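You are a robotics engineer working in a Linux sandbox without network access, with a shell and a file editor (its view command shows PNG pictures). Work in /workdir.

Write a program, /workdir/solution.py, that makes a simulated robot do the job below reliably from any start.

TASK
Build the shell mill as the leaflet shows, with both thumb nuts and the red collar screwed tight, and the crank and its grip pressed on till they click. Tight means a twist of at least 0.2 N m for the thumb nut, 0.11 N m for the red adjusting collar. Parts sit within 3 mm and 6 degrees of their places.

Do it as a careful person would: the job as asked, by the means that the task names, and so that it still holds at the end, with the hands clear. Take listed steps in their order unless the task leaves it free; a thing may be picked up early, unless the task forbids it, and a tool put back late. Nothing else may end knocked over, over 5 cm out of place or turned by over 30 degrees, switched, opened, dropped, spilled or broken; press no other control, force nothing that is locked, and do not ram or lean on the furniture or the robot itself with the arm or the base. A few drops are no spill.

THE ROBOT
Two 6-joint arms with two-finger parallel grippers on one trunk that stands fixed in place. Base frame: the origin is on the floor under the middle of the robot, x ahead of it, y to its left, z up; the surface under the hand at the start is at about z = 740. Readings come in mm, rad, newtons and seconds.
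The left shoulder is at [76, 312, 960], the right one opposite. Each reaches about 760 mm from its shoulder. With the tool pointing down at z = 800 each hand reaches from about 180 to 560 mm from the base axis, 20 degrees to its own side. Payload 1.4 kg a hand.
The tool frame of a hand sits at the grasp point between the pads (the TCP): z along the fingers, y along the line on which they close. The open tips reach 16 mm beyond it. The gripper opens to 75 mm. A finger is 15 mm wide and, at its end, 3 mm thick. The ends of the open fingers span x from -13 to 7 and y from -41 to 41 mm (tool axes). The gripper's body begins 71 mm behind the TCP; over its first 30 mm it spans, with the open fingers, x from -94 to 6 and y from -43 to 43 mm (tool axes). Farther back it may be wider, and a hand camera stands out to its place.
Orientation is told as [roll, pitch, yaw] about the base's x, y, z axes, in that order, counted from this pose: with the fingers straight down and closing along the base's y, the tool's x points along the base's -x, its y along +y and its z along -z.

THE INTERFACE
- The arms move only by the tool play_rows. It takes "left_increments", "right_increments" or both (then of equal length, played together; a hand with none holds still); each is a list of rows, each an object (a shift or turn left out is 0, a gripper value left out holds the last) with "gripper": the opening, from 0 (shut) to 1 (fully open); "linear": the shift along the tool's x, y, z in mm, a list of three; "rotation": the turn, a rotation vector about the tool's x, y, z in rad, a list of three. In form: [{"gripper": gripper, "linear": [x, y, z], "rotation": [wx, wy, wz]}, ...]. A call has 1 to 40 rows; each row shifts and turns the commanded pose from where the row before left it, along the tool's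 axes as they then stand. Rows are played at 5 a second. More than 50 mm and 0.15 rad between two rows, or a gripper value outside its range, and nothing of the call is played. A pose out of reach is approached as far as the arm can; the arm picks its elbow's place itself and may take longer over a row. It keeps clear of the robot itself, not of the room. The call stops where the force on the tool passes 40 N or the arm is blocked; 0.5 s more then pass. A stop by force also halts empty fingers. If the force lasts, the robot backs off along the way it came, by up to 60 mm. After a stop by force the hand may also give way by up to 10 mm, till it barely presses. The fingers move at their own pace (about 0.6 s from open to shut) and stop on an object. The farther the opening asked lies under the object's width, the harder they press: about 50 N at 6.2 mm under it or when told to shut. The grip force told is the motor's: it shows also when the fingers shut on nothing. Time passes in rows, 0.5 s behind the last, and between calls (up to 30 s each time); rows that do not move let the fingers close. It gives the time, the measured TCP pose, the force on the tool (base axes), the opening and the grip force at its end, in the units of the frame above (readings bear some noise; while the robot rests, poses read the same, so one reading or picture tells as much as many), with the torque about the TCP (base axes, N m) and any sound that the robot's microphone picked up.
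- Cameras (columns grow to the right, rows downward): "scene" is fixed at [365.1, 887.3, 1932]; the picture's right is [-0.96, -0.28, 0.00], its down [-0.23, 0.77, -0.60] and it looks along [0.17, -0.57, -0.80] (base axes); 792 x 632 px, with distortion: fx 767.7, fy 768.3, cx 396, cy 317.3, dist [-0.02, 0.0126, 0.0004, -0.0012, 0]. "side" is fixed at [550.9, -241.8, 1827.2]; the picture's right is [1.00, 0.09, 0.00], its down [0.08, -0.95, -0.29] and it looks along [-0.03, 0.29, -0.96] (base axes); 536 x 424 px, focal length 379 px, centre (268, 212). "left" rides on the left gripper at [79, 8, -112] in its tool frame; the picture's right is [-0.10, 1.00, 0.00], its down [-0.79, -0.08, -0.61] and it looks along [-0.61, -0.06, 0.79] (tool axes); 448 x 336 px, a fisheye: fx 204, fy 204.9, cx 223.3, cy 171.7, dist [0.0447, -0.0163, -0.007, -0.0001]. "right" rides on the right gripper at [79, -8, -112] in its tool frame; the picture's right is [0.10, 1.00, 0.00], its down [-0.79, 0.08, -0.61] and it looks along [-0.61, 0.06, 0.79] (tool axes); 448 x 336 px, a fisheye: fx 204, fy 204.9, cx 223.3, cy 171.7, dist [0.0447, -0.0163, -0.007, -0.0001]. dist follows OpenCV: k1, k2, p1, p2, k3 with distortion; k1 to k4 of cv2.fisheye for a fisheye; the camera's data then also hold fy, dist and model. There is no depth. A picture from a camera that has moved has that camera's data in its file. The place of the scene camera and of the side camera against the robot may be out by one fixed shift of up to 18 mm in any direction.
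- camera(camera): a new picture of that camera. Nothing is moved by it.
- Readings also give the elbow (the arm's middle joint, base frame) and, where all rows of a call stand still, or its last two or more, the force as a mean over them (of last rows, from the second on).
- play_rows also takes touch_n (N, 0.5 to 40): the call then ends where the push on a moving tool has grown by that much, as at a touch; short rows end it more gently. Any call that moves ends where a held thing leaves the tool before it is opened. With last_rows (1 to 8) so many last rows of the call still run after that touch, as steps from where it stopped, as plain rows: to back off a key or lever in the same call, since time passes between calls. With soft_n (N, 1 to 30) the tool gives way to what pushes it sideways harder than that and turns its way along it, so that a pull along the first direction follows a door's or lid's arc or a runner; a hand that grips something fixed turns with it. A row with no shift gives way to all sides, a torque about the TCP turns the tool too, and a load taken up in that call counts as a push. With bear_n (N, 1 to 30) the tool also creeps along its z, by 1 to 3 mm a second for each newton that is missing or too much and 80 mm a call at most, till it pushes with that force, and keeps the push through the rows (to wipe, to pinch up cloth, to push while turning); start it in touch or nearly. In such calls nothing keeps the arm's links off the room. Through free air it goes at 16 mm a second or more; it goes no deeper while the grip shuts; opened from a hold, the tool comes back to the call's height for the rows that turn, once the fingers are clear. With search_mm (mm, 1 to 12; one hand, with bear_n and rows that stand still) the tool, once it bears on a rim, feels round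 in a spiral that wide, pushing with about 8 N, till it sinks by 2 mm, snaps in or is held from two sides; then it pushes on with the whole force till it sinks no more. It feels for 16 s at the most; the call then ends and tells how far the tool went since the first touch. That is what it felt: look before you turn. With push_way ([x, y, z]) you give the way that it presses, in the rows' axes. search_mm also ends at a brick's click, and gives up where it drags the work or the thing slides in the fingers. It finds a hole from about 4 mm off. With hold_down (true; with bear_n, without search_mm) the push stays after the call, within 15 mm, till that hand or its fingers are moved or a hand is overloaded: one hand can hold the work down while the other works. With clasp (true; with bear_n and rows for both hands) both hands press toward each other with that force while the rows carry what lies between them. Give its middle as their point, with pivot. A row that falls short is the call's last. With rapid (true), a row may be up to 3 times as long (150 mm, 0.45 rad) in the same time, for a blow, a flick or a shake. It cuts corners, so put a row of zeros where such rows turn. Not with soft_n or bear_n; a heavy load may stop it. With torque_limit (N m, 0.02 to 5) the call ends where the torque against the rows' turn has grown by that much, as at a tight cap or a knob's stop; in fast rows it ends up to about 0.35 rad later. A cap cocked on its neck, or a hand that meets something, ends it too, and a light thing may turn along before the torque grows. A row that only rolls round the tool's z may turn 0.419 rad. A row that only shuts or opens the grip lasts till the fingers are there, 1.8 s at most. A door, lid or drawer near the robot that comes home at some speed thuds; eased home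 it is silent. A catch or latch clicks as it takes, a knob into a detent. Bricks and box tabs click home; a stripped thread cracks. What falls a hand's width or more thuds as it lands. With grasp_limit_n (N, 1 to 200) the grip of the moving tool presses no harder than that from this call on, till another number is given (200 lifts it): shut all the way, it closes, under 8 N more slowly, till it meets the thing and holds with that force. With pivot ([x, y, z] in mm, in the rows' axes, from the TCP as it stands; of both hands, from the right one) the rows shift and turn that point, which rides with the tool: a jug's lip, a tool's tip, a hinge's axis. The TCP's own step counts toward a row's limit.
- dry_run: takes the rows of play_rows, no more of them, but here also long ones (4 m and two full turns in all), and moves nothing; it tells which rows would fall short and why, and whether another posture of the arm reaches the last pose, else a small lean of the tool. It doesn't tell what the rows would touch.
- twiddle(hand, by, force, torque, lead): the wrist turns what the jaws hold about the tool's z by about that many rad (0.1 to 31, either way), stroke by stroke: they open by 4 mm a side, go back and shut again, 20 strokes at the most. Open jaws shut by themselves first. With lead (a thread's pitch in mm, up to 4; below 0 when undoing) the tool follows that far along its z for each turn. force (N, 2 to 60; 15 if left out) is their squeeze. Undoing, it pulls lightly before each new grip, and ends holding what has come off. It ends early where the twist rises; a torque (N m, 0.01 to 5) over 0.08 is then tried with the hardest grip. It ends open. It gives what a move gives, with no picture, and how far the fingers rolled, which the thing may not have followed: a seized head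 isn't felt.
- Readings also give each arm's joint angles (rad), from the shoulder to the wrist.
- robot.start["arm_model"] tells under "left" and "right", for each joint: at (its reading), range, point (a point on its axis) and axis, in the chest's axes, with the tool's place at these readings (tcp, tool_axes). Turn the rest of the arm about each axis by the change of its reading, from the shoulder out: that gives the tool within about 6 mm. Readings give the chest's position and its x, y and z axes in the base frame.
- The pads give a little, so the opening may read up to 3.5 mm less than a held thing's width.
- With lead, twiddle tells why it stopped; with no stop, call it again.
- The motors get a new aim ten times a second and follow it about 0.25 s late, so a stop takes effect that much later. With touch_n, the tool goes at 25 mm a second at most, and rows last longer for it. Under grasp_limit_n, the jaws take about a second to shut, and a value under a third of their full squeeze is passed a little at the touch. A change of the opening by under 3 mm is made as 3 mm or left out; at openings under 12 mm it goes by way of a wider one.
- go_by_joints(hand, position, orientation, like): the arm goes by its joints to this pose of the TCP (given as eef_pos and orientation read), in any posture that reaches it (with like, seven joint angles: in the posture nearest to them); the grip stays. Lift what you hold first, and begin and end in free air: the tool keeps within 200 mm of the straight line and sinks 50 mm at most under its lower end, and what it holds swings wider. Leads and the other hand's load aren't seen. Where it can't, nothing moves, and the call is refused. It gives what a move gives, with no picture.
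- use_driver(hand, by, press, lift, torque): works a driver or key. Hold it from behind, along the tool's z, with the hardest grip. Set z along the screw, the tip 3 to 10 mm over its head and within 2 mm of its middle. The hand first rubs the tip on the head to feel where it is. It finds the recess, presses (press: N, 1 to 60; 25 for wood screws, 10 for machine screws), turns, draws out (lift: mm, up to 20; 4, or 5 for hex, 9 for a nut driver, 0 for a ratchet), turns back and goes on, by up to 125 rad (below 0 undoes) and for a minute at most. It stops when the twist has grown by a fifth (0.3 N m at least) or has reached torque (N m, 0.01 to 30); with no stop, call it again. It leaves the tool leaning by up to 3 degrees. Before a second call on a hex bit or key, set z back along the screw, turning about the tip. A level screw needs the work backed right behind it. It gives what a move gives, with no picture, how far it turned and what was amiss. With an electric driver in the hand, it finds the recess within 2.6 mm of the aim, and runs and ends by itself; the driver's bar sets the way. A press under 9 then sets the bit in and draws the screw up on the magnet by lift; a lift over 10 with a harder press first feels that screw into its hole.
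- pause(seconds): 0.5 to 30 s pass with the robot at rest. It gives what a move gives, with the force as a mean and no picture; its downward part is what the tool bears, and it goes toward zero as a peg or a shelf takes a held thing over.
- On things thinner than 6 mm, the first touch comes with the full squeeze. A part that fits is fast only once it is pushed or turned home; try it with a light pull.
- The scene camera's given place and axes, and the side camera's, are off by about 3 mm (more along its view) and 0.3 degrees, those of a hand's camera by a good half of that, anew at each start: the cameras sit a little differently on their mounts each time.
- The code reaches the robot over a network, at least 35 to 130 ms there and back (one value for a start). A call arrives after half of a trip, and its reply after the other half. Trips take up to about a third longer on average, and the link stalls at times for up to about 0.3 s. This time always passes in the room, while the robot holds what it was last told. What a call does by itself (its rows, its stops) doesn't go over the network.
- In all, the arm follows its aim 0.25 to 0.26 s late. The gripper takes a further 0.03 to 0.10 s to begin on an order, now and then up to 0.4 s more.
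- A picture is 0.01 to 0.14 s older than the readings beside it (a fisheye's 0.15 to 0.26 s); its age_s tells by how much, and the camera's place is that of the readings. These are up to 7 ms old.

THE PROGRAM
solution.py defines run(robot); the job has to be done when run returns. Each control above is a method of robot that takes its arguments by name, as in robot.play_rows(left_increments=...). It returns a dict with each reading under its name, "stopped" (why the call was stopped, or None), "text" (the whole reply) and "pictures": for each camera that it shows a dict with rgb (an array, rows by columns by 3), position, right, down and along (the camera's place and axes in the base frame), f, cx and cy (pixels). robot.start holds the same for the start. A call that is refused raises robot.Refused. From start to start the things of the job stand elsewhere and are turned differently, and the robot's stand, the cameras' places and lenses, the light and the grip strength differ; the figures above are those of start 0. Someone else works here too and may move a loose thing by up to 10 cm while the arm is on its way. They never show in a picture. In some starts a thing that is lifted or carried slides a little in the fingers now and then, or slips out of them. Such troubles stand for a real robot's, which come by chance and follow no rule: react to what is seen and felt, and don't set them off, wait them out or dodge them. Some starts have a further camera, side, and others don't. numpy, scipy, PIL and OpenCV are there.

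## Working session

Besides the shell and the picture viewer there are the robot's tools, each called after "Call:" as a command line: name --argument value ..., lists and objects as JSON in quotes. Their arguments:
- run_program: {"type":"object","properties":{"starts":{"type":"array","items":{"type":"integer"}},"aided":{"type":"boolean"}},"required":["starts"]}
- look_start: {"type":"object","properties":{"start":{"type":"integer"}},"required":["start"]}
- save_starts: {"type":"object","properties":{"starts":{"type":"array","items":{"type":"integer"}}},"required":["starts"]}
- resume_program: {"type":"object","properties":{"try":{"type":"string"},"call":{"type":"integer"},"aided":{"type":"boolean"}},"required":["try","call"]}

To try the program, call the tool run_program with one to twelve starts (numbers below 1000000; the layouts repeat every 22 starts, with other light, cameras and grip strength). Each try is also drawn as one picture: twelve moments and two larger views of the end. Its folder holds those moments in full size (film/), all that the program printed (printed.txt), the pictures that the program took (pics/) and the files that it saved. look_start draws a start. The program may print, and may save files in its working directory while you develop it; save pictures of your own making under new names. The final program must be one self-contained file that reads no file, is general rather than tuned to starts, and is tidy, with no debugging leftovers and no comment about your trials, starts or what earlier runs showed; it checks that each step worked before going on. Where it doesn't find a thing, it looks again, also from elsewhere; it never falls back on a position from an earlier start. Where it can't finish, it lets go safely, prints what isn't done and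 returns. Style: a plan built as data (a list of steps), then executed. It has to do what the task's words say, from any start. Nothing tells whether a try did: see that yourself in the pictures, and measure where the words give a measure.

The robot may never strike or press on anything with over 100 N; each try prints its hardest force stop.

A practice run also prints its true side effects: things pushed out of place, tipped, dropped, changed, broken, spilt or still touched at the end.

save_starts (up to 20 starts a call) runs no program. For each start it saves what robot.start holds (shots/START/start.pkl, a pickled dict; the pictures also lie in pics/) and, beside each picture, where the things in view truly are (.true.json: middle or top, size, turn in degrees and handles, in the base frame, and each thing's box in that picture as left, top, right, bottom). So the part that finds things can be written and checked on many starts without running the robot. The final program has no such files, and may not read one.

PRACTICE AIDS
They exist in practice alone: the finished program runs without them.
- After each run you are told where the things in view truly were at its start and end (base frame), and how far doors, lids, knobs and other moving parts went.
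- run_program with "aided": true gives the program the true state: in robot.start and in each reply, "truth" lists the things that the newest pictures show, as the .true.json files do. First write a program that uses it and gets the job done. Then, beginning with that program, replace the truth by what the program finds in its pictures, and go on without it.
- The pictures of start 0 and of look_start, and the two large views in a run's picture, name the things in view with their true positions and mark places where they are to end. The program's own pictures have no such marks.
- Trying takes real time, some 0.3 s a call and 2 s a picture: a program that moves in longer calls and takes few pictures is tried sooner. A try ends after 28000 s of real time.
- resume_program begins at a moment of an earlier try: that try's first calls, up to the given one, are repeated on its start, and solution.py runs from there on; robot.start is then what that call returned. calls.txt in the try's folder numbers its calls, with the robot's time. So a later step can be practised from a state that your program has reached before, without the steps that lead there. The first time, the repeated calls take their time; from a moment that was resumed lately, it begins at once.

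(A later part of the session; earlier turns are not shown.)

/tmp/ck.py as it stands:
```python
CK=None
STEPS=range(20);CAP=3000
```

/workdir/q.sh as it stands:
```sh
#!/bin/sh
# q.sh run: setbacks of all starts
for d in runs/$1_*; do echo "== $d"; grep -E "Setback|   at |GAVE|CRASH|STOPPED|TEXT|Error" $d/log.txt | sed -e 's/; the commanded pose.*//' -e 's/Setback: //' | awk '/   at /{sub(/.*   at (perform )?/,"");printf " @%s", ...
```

Call:
run_program --starts '[23,24,28,29,30,35,36,37,38,39]' --aided true

```text
start 23: the program ran to its end; ended at 2037 s after 1231 calls; force stops 0; side effects: none; picture: runs/036_start23/film.png
truly, at the start (base frame, mm): meal drawer middle [500.0, -80.0, 771.0], turned -90.0 degrees; brass foot bush middle [260.0, 210.0, 750.0], turned 3.0 degrees; mill spindle middle [530.0, 245.0, 822.0], turned -90.0 degrees; orange sweeper middle [311.0, -51.0, 755.0], turned -160.0 degrees; cone burr middle [386.0, 299.0, 761.0], turned -59.0 degrees; feed worm middle [623.0, -152.0, 751.0], turned 105.0 degrees; burr housing middle [586.0, 401.0, 765.0], turned -85.0 degrees; ring burr middle [295.0, -114.0, 762.0], turned 98.0 degrees; green hopper middle [573.0, -299.0, 769.0], turned -102.0 degrees; finger guard middle [434.0, 420.0, 756.0], turned 177.0 degrees; mill bridge middle [299.0, 459.0, 759.0], turned -99.0 degrees; white top bush middle [628.0, 76.0, 751.0], turned 170.0 degrees; burr brush middle [490.0, 470.0, 794.0], turned -90.0 degrees; thumb nut middle [260.0, 62.0, 749.0], turned -157.0 degrees; thumb nut middle [359.0, 197.0, 756.0], turned 83.0 degrees; red adjusting collar middle [298.0, 329.0, 760.0], turned -67.0 degrees
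truly, at the end (base frame, mm): meal drawer middle [484.0, 99.0, 779.0], turned -90.0 degrees; brass foot bush middle [505.0, 100.0, 817.0], turned 84.0 degrees; mill spindle middle [505.0, 100.0, 883.0], turned -103.0 degrees; orange sweeper middle [505.0, 100.0, 837.0], turned -91.0 degrees; cone burr middle [505.0, 100.0, 855.0], turned -111.0 degrees; feed worm middle [505.0, 99.0, 879.0], turned 131.0 degrees; burr housing middle [505.0, 100.0, 833.0], turned -90.0 degrees; ring burr middle [505.0, 99.0, 856.0], turned 150.0 degrees; green hopper middle [506.0, 100.0, 889.0], turned -90.0 degrees; finger guard middle [505.0, 99.0, 899.0], turned 149.0 degrees; mill bridge middle [506.0, 100.0, 919.0], turned -90.0 degrees; white top bush middle [506.0, 100.0, 926.0], turned -159.0 degrees; burr brush middle [432.0, 26.0, 802.0], turned 21.0 degrees; thumb nut middle [505.0, 158.0, 926.0], turned -42.0 degrees; thumb nut middle [505.0, 42.0, 926.0], turned 1.0 degrees; red adjusting collar middle [506.0, 100.0, 932.0], turned -173.0 degrees

start 24: the program ran to its end; ended at 2099 s after 1273 calls; force stops 0; side effects: none; picture: runs/036_start24/film.png
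truly, at the start (base frame, mm): meal drawer middle [626.0, -214.0, 771.0], turned 1.0 degrees; brass foot bush middle [437.0, -92.0, 759.0], turned 62.0 degrees; mill spindle middle [580.0, 95.0, 822.0], turned -90.0 degrees; orange sweeper middle [326.0, -206.0, 755.0], turned -23.0 degrees; cone burr middle [370.0, 160.0, 761.0], turned 105.0 degrees; feed worm middle [375.0, -460.0, 761.0], turned -72.0 degrees; burr housing middle [424.0, 349.0, 765.0], turned -26.0 degrees; ring burr middle [471.0, -437.0, 762.0], turned -160.0 degrees; green hopper middle [656.0, -415.0, 766.0], turned -5.0 degrees; finger guard middle [625.0, 366.0, 756.0], turned 135.0 degrees; mill bridge middle [573.0, 164.0, 759.0], turned 22.0 degrees; white top bush middle [413.0, 2.0, 760.0], turned -150.0 degrees; burr brush middle [540.0, 320.0, 794.0], turned -90.0 degrees; thumb nut middle [677.0, -61.0, 747.0], turned 81.0 degrees; thumb nut middle [334.0, 9.0, 756.0], turned -54.0 degrees; red adjusting collar middle [341.0, 242.0, 760.0], turned -33.0 degrees
truly, at the end (base frame, mm): meal drawer middle [534.0, -50.0, 779.0], turned -90.0 degrees; brass foot bush middle [555.0, -50.0, 817.0], turned 23.0 degrees; mill spindle middle [555.0, -50.0, 883.0], turned -111.0 degrees; orange sweeper middle [555.0, -50.0, 837.0], turned -91.0 degrees; cone burr middle [554.0, -50.0, 855.0], turned 52.0 degrees; feed worm middle [555.0, -50.0, 879.0], turned -43.0 degrees; burr housing middle [555.0, -50.0, 833.0], turned -90.0 degrees; ring burr middle [554.0, -50.0, 856.0], turned -157.0 degrees; green hopper middle [555.0, -50.0, 889.0], turned 90.0 degrees; finger guard middle [555.0, -50.0, 899.0], turned 144.0 degrees; mill bridge middle [555.0, -50.0, 919.0], turned -90.0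 degrees; white top bush middle [555.0, -50.0, 926.0], turned -144.0 degrees; burr brush middle [482.0, -125.0, 802.0], turned -91.0 degrees; thumb nut middle [555.0, -108.0, 926.0], turned 1.0 degrees; thumb nut middle [555.0, 8.0, 926.0], turned -67.0 degrees; red adjusting collar middle [555.0, -50.0, 932.0], turned -50.0 degrees

start 28: the program ran to its end; ended at 1950 s after 1234 calls; force stops 0; side effects: none; picture: runs/036_start28/film.png
truly, at the start (base frame, mm): meal drawer middle [623.0, -251.0, 771.0], turned 180.0 degrees; brass foot bush middle [356.0, 44.0, 759.0], turned 35.0 degrees; mill spindle middle [580.0, 95.0, 822.0], turned -90.0 degrees; orange sweeper middle [430.0, -470.0, 755.0], turned -129.0 degrees; cone burr middle [374.0, 157.0, 761.0], turned 90.0 degrees; feed worm middle [361.0, -216.0, 761.0], turned 93.0 degrees; burr housing middle [596.0, 238.0, 765.0], turned -92.0 degrees; ring burr middle [352.0, -467.0, 762.0], turned -94.0 degrees; green hopper middle [576.0, -453.0, 769.0], turned 139.0 degrees; finger guard middle [462.0, 273.0, 756.0], turned -15.0 degrees; mill bridge middle [355.0, 299.0, 759.0], turned -81.0 degrees; white top bush middle [652.0, 80.0, 751.0], turned -58.0 degrees; burr brush middle [540.0, 320.0, 794.0], turned -90.0 degrees; thumb nut middle [343.0, 93.0, 756.0], turned -46.0 degrees; thumb nut middle [415.0, -100.0, 756.0], turned -128.0 degrees; red adjusting collar middle [477.0, 169.0, 760.0], turned 120.0 degrees
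truly, at the end (base frame, mm): meal drawer middle [534.0, -49.0, 779.0], turned -90.0 degrees; brass foot bush middle [555.0, -50.0, 817.0], turned -10.0 degrees; mill spindle middle [555.0, -50.0, 883.0], turned -80.0 degrees; orange sweeper middle [555.0, -50.0, 837.0], turned -91.0 degrees; cone burr middle [555.0, -50.0, 855.0], turned 45.0 degrees; feed worm middle [555.0, -50.0, 879.0], turned 136.0 degrees; burr housing middle [555.0, -50.0, 833.0], turned -90.0 degrees; ring burr middle [555.0, -50.0, 856.0], turned -104.0 degrees; green hopper middle [555.0, -50.0, 889.0], turned -91.0 degrees; finger guard middle [555.0, -51.0, 899.0], turned -32.0 degrees; mill bridge middle [555.0, -50.0, 919.0], turned -91.0 degrees; white top bush middle [555.0, -50.0, 926.0], turned -66.0 degrees; burr brush middle [482.0, -124.0, 802.0], turned -89.0 degrees; thumb nut middle [555.0, 8.0, 926.0], turned -16.0 degrees; thumb nut middle [555.0, -108.0, 926.0], turned 142.0 degrees; red adjusting collar middle [555.0, -50.0, 932.0], turned 94.0 degrees

start 29: the program ran to its end; ended at 1766 s after 1060 calls; force stops 0; side effects: none; picture: runs/036_start29/film.png
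truly, at the start (base frame, mm): meal drawer middle [550.0, -280.0, 771.0], turned -90.0 degrees; brass foot bush middle [418.0, -148.0, 759.0], turned 170.0 degrees; mill spindle middle [580.0, 45.0, 822.0], turned -90.0 degrees; orange sweeper middle [348.0, -335.0, 755.0], turned -149.0 degrees; cone burr middle [463.0, 205.0, 761.0], turned -40.0 degrees; feed worm middle [290.0, -226.0, 751.0], turned 78.0 degrees; burr housing middle [416.0, 359.0, 762.0], turned -3.0 degrees; ring burr middle [353.0, -504.0, 762.0], turned 164.0 degrees; green hopper middle [589.0, -459.0, 769.0], turned 122.0 degrees; finger guard middle [337.0, 210.0, 756.0], turned 25.0 degrees; mill bridge middle [561.0, 144.0, 759.0], turned 175.0 degrees; white top bush middle [587.0, 95.0, 760.0], turned -175.0 degrees; burr brush middle [540.0, 270.0, 794.0], turned -90.0 degrees; thumb nut middle [342.0, 39.0, 756.0], turned 4.0 degrees; thumb nut middle [328.0, -53.0, 756.0], turned -120.0 degrees; red adjusting collar middle [617.0, 224.0, 760.0], turned 95.0 degrees
truly, at the end (base frame, mm): meal drawer middle [534.0, -99.0, 779.0], turned -90.0 degrees; brass foot bush middle [555.0, -99.0, 817.0], turned -152.0 degrees; mill spindle middle [555.0, -100.0, 883.0], turned -90.0 degrees; orange sweeper middle [555.0, -100.0, 837.0], turned -89.0 degrees; cone burr middle [555.0, -100.0, 855.0], turned -46.0 degrees; feed worm middle [555.0, -100.0, 879.0], turned 143.0 degrees; burr housing middle [555.0, -100.0, 833.0], turned -90.0 degrees; ring burr middle [555.0, -100.0, 856.0], turned -140.0 degrees; green hopper middle [555.0, -100.0, 889.0], turned -90.0 degrees; finger guard middle [555.0, -100.0, 899.0], turned -30.0 degrees; mill bridge middle [555.0, -100.0, 919.0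], turned 91.0 degrees; white top bush middle [555.0, -100.0, 926.0], turned 146.0 degrees; burr brush middle [482.0, -174.0, 802.0], turned -59.0 degrees; thumb nut middle [555.0, -158.0, 926.0], turned -84.0 degrees; thumb nut middle [555.0, -42.0, 926.0], turned -154.0 degrees; red adjusting collar middle [555.0, -100.0, 932.0], turned 30.0 degrees

start 30: the program ran to its end; ended at 1796 s after 1125 calls; force stops 0; side effects: none; picture: runs/036_start30/film.png
truly, at the start (base frame, mm): meal drawer middle [513.0, -130.0, 771.0], turned 106.0 degrees; brass foot bush middle [520.0, 239.0, 759.0], turned -8.0 degrees; mill spindle middle [530.0, 195.0, 822.0], turned -90.0 degrees; orange sweeper middle [322.0, -347.0, 755.0], turned -100.0 degrees; cone burr middle [285.0, 246.0, 761.0], turned -130.0 degrees; feed worm middle [289.0, -287.0, 761.0], turned -154.0 degrees; burr housing middle [426.0, 463.0, 765.0], turned -88.0 degrees; ring burr middle [365.0, -260.0, 762.0], turned -90.0 degrees; green hopper middle [510.0, -312.0, 769.0], turned 20.0 degrees; finger guard middle [310.0, 330.0, 756.0], turned -127.0 degrees; mill bridge middle [455.0, 310.0, 759.0], turned -90.0 degrees; white top bush middle [603.0, -1.0, 751.0], turned 149.0 degrees; burr brush middle [490.0, 420.0, 794.0], turned -90.0 degrees; thumb nut middle [600.0, 208.0, 749.0], turned -76.0 degrees; thumb nut middle [319.0, 2.0, 756.0], turned 72.0 degrees; red adjusting collar middle [539.0, 444.0, 760.0], turned -8.0 degrees
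truly, at the end (base frame, mm): meal drawer middle [484.0, 50.0, 779.0], turned -90.0 degrees; brass foot bush middle [505.0, 50.0, 817.0], turned 7.0 degrees; mill spindle middle [505.0, 50.0, 883.0], turned -102.0 degrees; orange sweeper middle [505.0, 50.0, 837.0], turned -90.0 degrees; cone burr middle [505.0, 50.0, 855.0], turned 160.0 degrees; feed worm middle [505.0, 50.0, 879.0], turned -97.0 degrees; burr housing middle [505.0, 49.0, 833.0], turned -90.0 degrees; ring burr middle [506.0, 49.0, 856.0], turned -58.0 degrees; green hopper middle [505.0, 50.0, 889.0], turned 90.0 degrees; finger guard middle [505.0, 49.0, 899.0], turned -90.0 degrees; mill bridge middle [506.0, 50.0, 919.0], turned -90.0 degrees; white top bush middle [506.0, 50.0, 926.0], turned 180.0 degrees; burr brush middle [433.0, -24.0, 802.0], turned -100.0 degrees; thumb nut middle [505.0, 108.0, 926.0], turned -60.0 degrees; thumb nut middle [505.0, -8.0, 926.0], turned -57.0 degrees; red adjusting collar middle [506.0, 50.0, 932.0], turned 14.0 degrees

start 35: the program ran to its end; ended at 2164 s after 1318 calls; force stops 0; side effects: none; picture: runs/036_start35/film.png
truly, at the start (base frame, mm): meal drawer middle [630.0, -186.0, 771.0], turned 5.0 degrees; brass foot bush middle [651.0, 142.0, 750.0], turned 100.0 degrees; mill spindle middle [580.0, 145.0, 822.0], turned -90.0 degrees; orange sweeper middle [348.0, -377.0, 755.0], turned 100.0 degrees; cone burr middle [367.0, 264.0, 761.0], turned -12.0 degrees; feed worm middle [436.0, -435.0, 761.0], turned -15.0 degrees; burr housing middle [590.0, 260.0, 765.0], turned -90.0 degrees; ring burr middle [575.0, -311.0, 762.0], turned 178.0 degrees; green hopper middle [554.0, -451.0, 767.0], turned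 5.0 degrees; finger guard middle [361.0, 374.0, 756.0], turned 150.0 degrees; mill bridge middle [505.0, 260.0, 759.0], turned -90.0 degrees; white top bush middle [438.0, 33.0, 760.0], turned 175.0 degrees; burr brush middle [540.0, 370.0, 794.0], turned -90.0 degrees; thumb nut middle [430.0, -30.0, 756.0], turned -46.0 degrees; thumb nut middle [311.0, 74.0, 749.0], turned -69.0 degrees; red adjusting collar middle [481.0, 386.0, 760.0], turned 162.0 degrees
truly, at the end (base frame, mm): meal drawer middle [534.0, -1.0, 779.0], turned -90.0 degrees; brass foot bush middle [555.0, 0.0, 817.0], turned -38.0 degrees; mill spindle middle [555.0, -1.0, 883.0], turned -101.0 degrees; orange sweeper middle [555.0, -1.0, 837.0], turned 89.0 degrees; cone burr middle [555.0, -1.0, 855.0], turned -70.0 degrees; feed worm middle [555.0, -1.0, 879.0], turned 22.0 degrees; burr housing middle [555.0, -1.0, 833.0], turned -90.0 degrees; ring burr middle [555.0, -1.0, 856.0], turned 146.0 degrees; green hopper middle [555.0, -1.0, 889.0], turned 89.0 degrees; finger guard middle [555.0, -2.0, 899.0], turned 149.0 degrees; mill bridge middle [555.0, -1.0, 919.0], turned -90.0 degrees; white top bush middle [555.0, -2.0, 926.0], turned 175.0 degrees; burr brush middle [482.0, -75.0, 802.0], turned -90.0 degrees; thumb nut middle [555.0, -59.0, 926.0], turned -127.0 degrees; thumb nut middle [555.0, 57.0, 926.0], turned -139.0 degrees; red adjusting collar middle [555.0, -1.0, 932.0], turned 111.0 degrees

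start 36: the program ran to its end; ended at 1849 s after 1159 calls; force stops 0; side effects: none; picture: runs/036_start36/film.png
truly, at the start (base frame, mm): meal drawer middle [525.0, -233.0, 771.0], turned -112.0 degrees; brass foot bush middle [602.0, 82.0, 750.0], turned -152.0 degrees; mill spindle middle [530.0, 95.0, 822.0], turned -90.0 degrees; orange sweeper middle [290.0, -279.0, 755.0], turned -55.0 degrees; cone burr middle [455.0, 366.0, 761.0], turned 154.0 degrees; feed worm middle [334.0, -182.0, 761.0], turned 49.0 degrees; burr housing middle [560.0, 202.0, 765.0], turned -83.0 degrees; ring burr middle [376.0, -268.0, 762.0], turned 12.0 degrees; green hopper middle [497.0, -437.0, 769.0], turned -178.0 degrees; finger guard middle [332.0, 293.0, 756.0], turned 29.0 degrees; mill bridge middle [354.0, 209.0, 759.0], turned -177.0 degrees; white top bush middle [463.0, 105.0, 760.0], turned 3.0 degrees; burr brush middle [490.0, 320.0, 794.0], turned -90.0 degrees; thumb nut middle [327.0, 99.0, 756.0], turned -163.0 degrees; thumb nut middle [646.0, -105.0, 747.0], turned 140.0 degrees; red adjusting collar middle [554.0, 381.0, 760.0], turned -79.0 degrees
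truly, at the end (base frame, mm): meal drawer middle [484.0, -51.0, 779.0], turned -90.0 degrees; brass foot bush middle [505.0, -50.0, 817.0], turned -114.0 degrees; mill spindle middle [505.0, -51.0, 883.0], turned -100.0 degrees; orange sweeper middle [505.0, -50.0, 837.0], turned 90.0 degrees; cone burr middle [505.0, -50.0, 855.0], turned 158.0 degrees; feed worm middle [505.0, -51.0, 879.0], turned 95.0 degrees; burr housing middle [505.0, -50.0, 833.0], turned -90.0 degrees; ring burr middle [505.0, -50.0, 856.0], turned 49.0 degrees; green hopper middle [505.0, -50.0, 889.0], turned -90.0 degrees; finger guard middle [505.0, -51.0, 899.0], turned -31.0 degrees; mill bridge middle [505.0, -50.0, 919.0], turned 90.0 degrees; white top bush middle [505.0, -51.0, 926.0], turned -24.0 degrees; burr brush middle [432.0, -124.0, 802.0], turned -91.0 degrees; thumb nut middle [505.0, 8.0, 926.0], turned 91.0 degrees; thumb nut middle [505.0, -108.0, 926.0], turned 121.0 degrees; red adjusting collar middle [505.0, -50.0, 932.0], turned -102.0 degrees

start 37: the program ran to its end; ended at 2417 s after 1404 calls; force stops 0; side effects: none; picture: runs/036_start37/film.png
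truly, at the start (base frame, mm): meal drawer middle [550.0, -230.0, 771.0], turned -90.0 degrees; brass foot bush middle [395.0, -99.0, 759.0], turned 163.0 degrees; mill spindle middle [580.0, 95.0, 822.0], turned -90.0 degrees; orange sweeper middle [652.0, -301.0, 752.0], turned 6.0 degrees; cone burr middle [476.0, 389.0, 761.0], turned 26.0 degrees; feed worm middle [415.0, -180.0, 761.0], turned 138.0 degrees; burr housing middle [558.0, 209.0, 765.0], turned 83.0 degrees; ring burr middle [459.0, -391.0, 762.0], turned 4.0 degrees; green hopper middle [580.0, -499.0, 767.0], turned 169.0 degrees; finger guard middle [571.0, 374.0, 756.0], turned 94.0 degrees; mill bridge middle [356.0, 271.0, 759.0], turned 52.0 degrees; white top bush middle [305.0, -74.0, 751.0], turned -176.0 degrees; burr brush middle [540.0, 320.0, 794.0], turned -90.0 degrees; thumb nut middle [478.0, 88.0, 756.0], turned -142.0 degrees; thumb nut middle [330.0, 14.0, 756.0], turned 85.0 degrees; red adjusting collar middle [470.0, 255.0, 760.0], turned -13.0 degrees
truly, at the end (base frame, mm): meal drawer middle [534.0, -50.0, 779.0], turned -90.0 degrees; brass foot bush middle [555.0, -50.0, 817.0], turned -158.0 degrees; mill spindle middle [555.0, -50.0, 883.0], turned -103.0 degrees; orange sweeper middle [555.0, -50.0, 837.0], turned 66.0 degrees; cone burr middle [555.0, -50.0, 855.0], turned 11.0 degrees; feed worm middle [555.0, -50.0, 879.0], turned 128.0 degrees; burr housing middle [555.0, -50.0, 833.0], turned 90.0 degrees; ring burr middle [555.0, -50.0, 856.0], turned 11.0 degrees; green hopper middle [555.0, -51.0, 889.0], turned -90.0 degrees; finger guard middle [555.0, -51.0, 899.0], turned 87.0 degrees; mill bridge middle [555.0, -50.0, 919.0], turned 90.0 degrees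; white top bush middle [555.0, -51.0, 926.0], turned -159.0 degrees; burr brush middle [481.0, -124.0, 802.0], turned -90.0 degrees; thumb nut middle [555.0, -108.0, 926.0], turned 100.0 degrees; thumb nut middle [555.0, 8.0, 926.0], turned 84.0 degrees; red adjusting collar middle [555.0, -50.0, 932.0], turned -51.0 degrees

start 38: the program ran to its end; ended at 2351 s after 1393 calls; force stops 0; side effects: none; picture: runs/036_start38/film.png
truly, at the start (base frame, mm): meal drawer middle [575.0, -224.0, 771.0], turned -4.0 degrees; brass foot bush middle [567.0, 89.0, 759.0], turned 43.0 degrees; mill spindle middle [530.0, 95.0, 822.0], turned -90.0 degrees; orange sweeper middle [301.0, -322.0, 755.0], turned 94.0 degrees; cone burr middle [460.0, 197.0, 761.0], turned -138.0 degrees; feed worm middle [437.0, -346.0, 761.0], turned -136.0 degrees; burr housing middle [540.0, 210.0, 765.0], turned -90.0 degrees; ring burr middle [305.0, -425.0, 762.0], turned -174.0 degrees; green hopper middle [544.0, -407.0, 769.0], turned 135.0 degrees; finger guard middle [329.0, 234.0, 756.0], turned 10.0 degrees; mill bridge middle [429.0, 386.0, 759.0], turned -18.0 degrees; white top bush middle [467.0, 95.0, 760.0], turned 59.0 degrees; burr brush middle [490.0, 320.0, 794.0], turned -90.0 degrees; thumb nut middle [368.0, 23.0, 756.0], turned 54.0 degrees; thumb nut middle [256.0, 10.0, 753.0], turned -86.0 degrees; red adjusting collar middle [571.0, 323.0, 760.0], turned 41.0 degrees
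truly, at the end (base frame, mm): meal drawer middle [485.0, -50.0, 779.0], turned -90.0 degrees; brass foot bush middle [506.0, -50.0, 817.0], turned -156.0 degrees; mill spindle middle [506.0, -51.0, 884.0], turned -97.0 degrees; orange sweeper middle [506.0, -50.0, 837.0], turned 93.0 degrees; cone burr middle [506.0, -50.0, 855.0], turned -177.0 degrees; feed worm middle [506.0, -50.0, 879.0], turned -103.0 degrees; burr housing middle [506.0, -50.0, 833.0], turned -90.0 degrees; ring burr middle [506.0, -50.0, 856.0], turned 154.0 degrees; green hopper middle [506.0, -50.0, 889.0], turned -90.0 degrees; finger guard middle [506.0, -51.0, 899.0], turned -30.0 degrees; mill bridge middle [506.0, -51.0, 919.0], turned -90.0 degrees; white top bush middle [506.0, -51.0, 926.0], turned 29.0 degrees; burr brush middle [433.0, -124.0, 802.0], turned -87.0 degrees; thumb nut middle [506.0, 8.0, 926.0], turned 35.0 degrees; thumb nut middle [506.0, -108.0, 926.0], turned 137.0 degrees; red adjusting collar middle [506.0, -51.0, 932.0], turned 69.0 degrees

start 39: the program ran to its end; ended at 1738 s after 1040 calls; force stops 0; side effects: none; picture: runs/036_start39/film.png
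truly, at the start (base frame, mm): meal drawer middle [550.0, -280.0, 771.0], turned -90.0 degrees; brass foot bush middle [498.0, 16.0, 759.0], turned 163.0 degrees; mill spindle middle [580.0, 45.0, 822.0], turned -90.0 degrees; orange sweeper middle [460.0, -366.0, 755.0], turned 20.0 degrees; cone burr middle [355.0, 197.0, 761.0], turned 177.0 degrees; feed worm middle [522.0, -443.0, 761.0], turned -61.0 degrees; burr housing middle [370.0, 305.0, 765.0], turned 116.0 degrees; ring burr middle [344.0, -248.0, 762.0], turned 117.0 degrees; green hopper middle [367.0, -449.0, 769.0], turned -87.0 degrees; finger guard middle [617.0, 296.0, 756.0], turned -165.0 degrees; mill bridge middle [507.0, 349.0, 757.0], turned -141.0 degrees; white top bush middle [337.0, 9.0, 760.0], turned 90.0 degrees; burr brush middle [540.0, 270.0, 794.0], turned -90.0 degrees; thumb nut middle [311.0, 90.0, 751.0], turned -177.0 degrees; thumb nut middle [424.0, 48.0, 756.0], turned 99.0 degrees; red adjusting collar middle [427.0, 112.0, 760.0], turned 63.0 degrees
truly, at the end (base frame, mm): meal drawer middle [534.0, -100.0, 779.0], turned -90.0 degrees; mill spindle middle [555.0, -100.0, 883.0], turned -92.0 degrees; orange sweeper middle [555.0, -100.0, 837.0], turned 88.0 degrees; cone burr middle [555.0, -100.0, 855.0], turned 122.0 degrees; feed worm middle [555.0, -100.0, 879.0], turned -12.0 degrees; burr housing middle [555.0, -99.0, 833.0], turned 90.0 degrees; ring burr middle [554.0, -100.0, 856.0], turned 52.0 degrees; green hopper middle [555.0, -100.0, 889.0], turned 90.0 degrees; finger guard middle [555.0, -100.0, 899.0], turned -148.0 degrees; mill bridge middle [555.0, -100.0, 919.0], turned 90.0 degrees; white top bush middle [555.0, -100.0, 926.0], turned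 110.0 degrees; burr brush middle [482.0, -174.0, 802.0], turned -60.0 degrees; thumb nut middle [555.0, -158.0, 926.0], turned 17.0 degrees; thumb nut middle [555.0, -42.0, 926.0], turned 70.0 degrees; red adjusting collar middle [555.0, -100.0, 932.0], turned 50.0 degrees; mill crank middle [554.0, -136.0, 956.0], turned -91.0 degrees
```

```bash
cd /workdir; ./q.sh 036 | grep -v "STOPPED"
```

```text
== runs/036_start23
[570] the top doesn't go on @lower bring insert pass_gate
[1101] TEXT heard: snap
[1147] the left arm finds no clear way @press lower bring fetch confirm close_ups shut_jaws park travel
[1218] TEXT heard: snap
== runs/036_start24
[216] the spindle doesn't sit in its place @gather tow stow leave check_seat
[506] TEXT right hand out of reach, approached as far as the arm can: row 1 (row 1: the arm can't take that pose from this posture; short by 0.0 mm and 0.07 rad)
2 [1180] TEXT heard: snap
== runs/036_start28
[437] the hopper has slipped out of the jaws @lower bring insert carry travel arrive follow check_hold
2 [1139] TEXT heard: snap
== runs/036_start29
2 [973] TEXT heard: snap
== runs/036_start30
2 [1026] TEXT heard: snap
== runs/036_start35
2 [239] the foot has been moved @lower bring fetch take reach_for
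[472] TEXT left hand out of reach, approached as far as the arm can: row 1 (row 1: the arm can't take that pose from this posture; short by 0.0 mm and 0.052 rad)
2 [1219] TEXT heard: snap
== runs/036_start36
[51] the drawer has been moved @slide bring fetch take reach_for
2 [1055] TEXT heard: snap
== runs/036_start37
[319] the housing has slipped out of the jaws @lower bring insert carry travel arrive follow check_hold
[1045] TEXT heard: snap
[1195] the grip isn't where it seemed to be @press lower bring fetch confirm
[1391] TEXT heard: snap
== runs/036_start38
3 [159] the drawer doesn't go on @slide bring insert pass_gate
[417] no grasp brings the foot to its place @lower bring fetch next_move fm first_move
2 [1242] TEXT heard: snap
== runs/036_start39
2 [942] TEXT heard: snap
```

```bash
cd /workdir && ls && wc -l src/*.py && cat mk.sh go.sh q.sh && ls runs | tail -30
```

```text
L.sh
a0.py
a1.py
a2.py
a3.py
a4.py
a5.py
a6.py
a7.py
dev.py
dv.py
e1.py
ed.py
exp1.py
exp2.py
exp3.py
exp4.py
exp5.py
exp6.py
exp7.py
f0.py
f1.py
f2.py
f3.py
f4.py
f4.sh
f5.py
f6.py
f7.py
go.sh
lg.sh
mk.sh
mont.py
off.py
old
pics
plot.py
q.sh
r1.py
r2.py
r3.py
r4.py
r5.py
runs
sh.py
shots
solution.py
src
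start0
t1.py
t2.py
t3.py
t4.py
t5.py
t6.py
t7.py
t8.py
t9.py
tr.py
v
   188 src/arm.py
   220 src/belief.py
   114 src/cam.py
   229 src/find.py
   473 src/fit.py
   162 src/geo.py
    17 src/head.py
   347 src/job.py
   120 src/kin.py
   146 src/parts.py
   322 src/plan.py
    55 src/run.py
   260 src/sight.py
  2653 total
#!/bin/sh
# mk.sh [dev file]: build solution.py
cd /workdir; : > solution.py
for m in head kin geo parts cam belief arm sight find plan job fit run; do [ -f src/$m.py ] && cat src/$m.py >> solution.py; done
for f in "$@"; do cat $f >> solution.py; done
python3 -c "compile(open('solution.py').read(),'s','exec')"
#!/bin/sh
# go.sh exp.py "steps" cap [run tag]: dev build, optionally resuming from a checkpoint
cd /workdir
if [ -n "$4" ]; then d=runs/$4; echo "CK='/workdir/$d/ck_$5.pkl'" > /tmp/ck.py; python3 -c "import pickle;print('$d call',pickle.load(open('$d/ck_$5.pkl','rb'))['call'])"; else echo "CK=None" > /tmp/ck.py; fi
echo "STEPS=$2;CAP=$3" >> /tmp/ck.py
./mk.sh dev.py /tmp/ck.py $1
#!/bin/sh
# q.sh run: setbacks of all starts
for d in runs/$1_*; do echo "== $d"; grep -E "Setback|   at |GAVE|CRASH|STOPPED|TEXT|Error" $d/log.txt | sed -e 's/; the commanded pose.*//' -e 's/Setback: //' | awk '/   at /{sub(/.*   at (perform )?/,"");printf " @%s",$0;next}{printf "\n%s",$0}' | cut -c1-170 | uniq -f1 -c | sed 's/^ *1 //;s/^ *//' | grep -v '^$'; done
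028_start4
028_start5
028_start7
029_start10
029_start18
029_start2
029_start21
030_start10
030_start11
030_start15
030_start16
030_start18
030_start21
030_start3
030_start9
031_start16
032_start12
033_start12
034_start12
035_start10
036_start23
036_start24
036_start28
036_start29
036_start30
036_start35
036_start36
036_start37
036_start38
036_start39
```

```bash
cd /workdir && cat src/head.py src/run.py && cat exp6.py; grep -n "#DEV" src/*.py | wc -l
```

```text
"""Builds the shell mill of the leaflet with two soft arms and their hand cameras."""
import itertools
import math
import re
import time
from contextlib import contextmanager, suppress
from dataclasses import dataclass, field
from functools import cache, cached_property

import cv2
import numpy as np
from scipy.linalg import block_diag
from scipy.optimize import linear_sum_assignment
from scipy.spatial import ConvexHull, KDTree
from scipy.spatial.distance import cdist
from scipy.spatial.transform import Rotation



# ---------------------------------------------------------------- the plan

SPINDLE_SEAT = (0, 0, 61.3)
ON_SPINDLE = Gate("spindle", (0, 0, 146))
ON_STUDS = Gate("base", (0, 0, STUD_TOP))
LEFT_STUD, RIGHT_STUD = (Gate("base", (0, side * STUD_Y, STUD_TOP)) for side in (1, -1))
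ATTEMPTS = 8

PLAN = [
    Step("slide", "drawer", (-18.5, 0, 7.5), [Gate("base", (-107, 0, 12.5), 1.4)], travel=55),
    Step("gather", "spindle", HOLDERS["spindle"], [Gate("sockets", HOLDERS["spindle"] + UP * 18)]),
    Step("lower", "foot", (0, 0, 58), [Gate("base", (0, 0, 68))], slack=6),
    Step("lower", "spindle", SPINDLE_SEAT, [Gate("foot", (0, 0, 20), 1.5)], slack=3),
    Step("lower", "sweeper", (0, 0, 82), [ON_SPINDLE], slack=50),
    Step("lower", "cone", (0, 0, 94), [ON_SPINDLE], slack=50),
    Step("lower", "worm", (0, 0, 118), [ON_SPINDLE], slack=50),
    Step("lower", "housing", (0, 0, 68), [ON_STUDS], slack=50),
    Step("lower", "ring", (0, 0, 94), [Gate("housing", (0, 0, 32), 1.5)], slack=10),
    Step("lower", "hopper", (0, 0, 120), [Gate("base", (0, 0, STUD_TOP - 29))], slack=10),
    Step("lower", "guard", (0, 0, 143.5), [ON_SPINDLE], slack=30),
    Step("lower", "bridge", (0, 0, 160), [Gate("spindle", (0, 0, 146), 3.0), ON_STUDS], slack=10),
    Step("lower", "top", (0, 0, 166), [ON_SPINDLE, Gate("bridge", (0, 0, 20))], slack=6),
    Step("screw", "left nut", (0, STUD_Y, 170), [LEFT_STUD], travel=8, lead=1.25),
    Step("screw", "right nut", (0, -STUD_Y, 170), [RIGHT_STUD], travel=8, lead=1.25, twist=0.2),
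    Step("screw", "left nut", (0, STUD_Y, 170), [LEFT_STUD], travel=8, lead=1.25, twist=0.2),
    Step("screw", "collar", (0, 0, 172), [Gate("bridge", (0, 0, 29))], travel=4.5, lead=1.75, twist=0.11),
    Step("press", "crank", (0, 0, 196.5), [Gate("collar", (0, 0, 35))], travel=2.5),
    Step("lower", "brush", (*CUP, 8), [Gate("base", (*CUP, 29))], slack=6),
    Step("press", "grip", (0, -73.5, 202), [Gate("crank", (0, -73.5, 22))], travel=3),
]


def persevere(fitter, action, remedy):
    """Tries an action, and after each setback a remedy and then the action again; tells if it worked."""
    for fitter.setbacks in range(ATTEMPTS):
        try:
            if fitter.setbacks:
                remedy()
            action()
            return True
        except (Setback, ValueError, fitter.robot.Refused) as trouble:
            print("Setback:", trouble)
            trouble_log(fitter)  #DEV
    return False


def run(robot):
    fitter, left = Fitter(robot, dict.fromkeys(step.part for step in PLAN)), list(PLAN)
    if persevere(fitter, fitter.prepare, lambda: None):
        while left and persevere(fitter, lambda: fitter.perform(left[0]), lambda: fitter.recover(left[0])):
            left.pop(0)
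        persevere(fitter, fitter.free_hands, lambda: None)
    print("Not done: " + ", ".join(f"{step.skill} ({step.part})" for step in left) if left else "The mill is built.")
NAMES=[k for k in KINDS if k!='nut']+['left nut','right nut']
class Cap(Exception): pass
def trouble_log(w):
    import sys
    print('   at',' '.join(f'{f.name}' for f in traceback.extract_tb(sys.exc_info()[2])[2:]))
    checkpoint(w,f'f{NC[0]}')
    if max(a.reply['t'] for a in w.arms.values())>CAP: raise Cap()
def run(robot):
    w=begin(robot,Fitter,NAMES,CK)
    try:
        if CK or persevere(w,w.prepare,lambda:None):
            for i in STEPS:
                s=PLAN[i];FOCUS[0]=s.part;checkpoint(w,str(i))
                if not persevere(w,lambda:w.perform(s),lambda:w.recover(s)):
                    print('GAVE UP',s.part)
                    if not persevere(w,w.free_hands,lambda:None) or s.part not in('drawer','brush','guard','sweeper','worm','top'): break
            persevere(w,w.free_hands,lambda:None)
    except Exception: print('CRASH',traceback.format_exc()[-900:])
    checkpoint(w,'end');finish()
26
```

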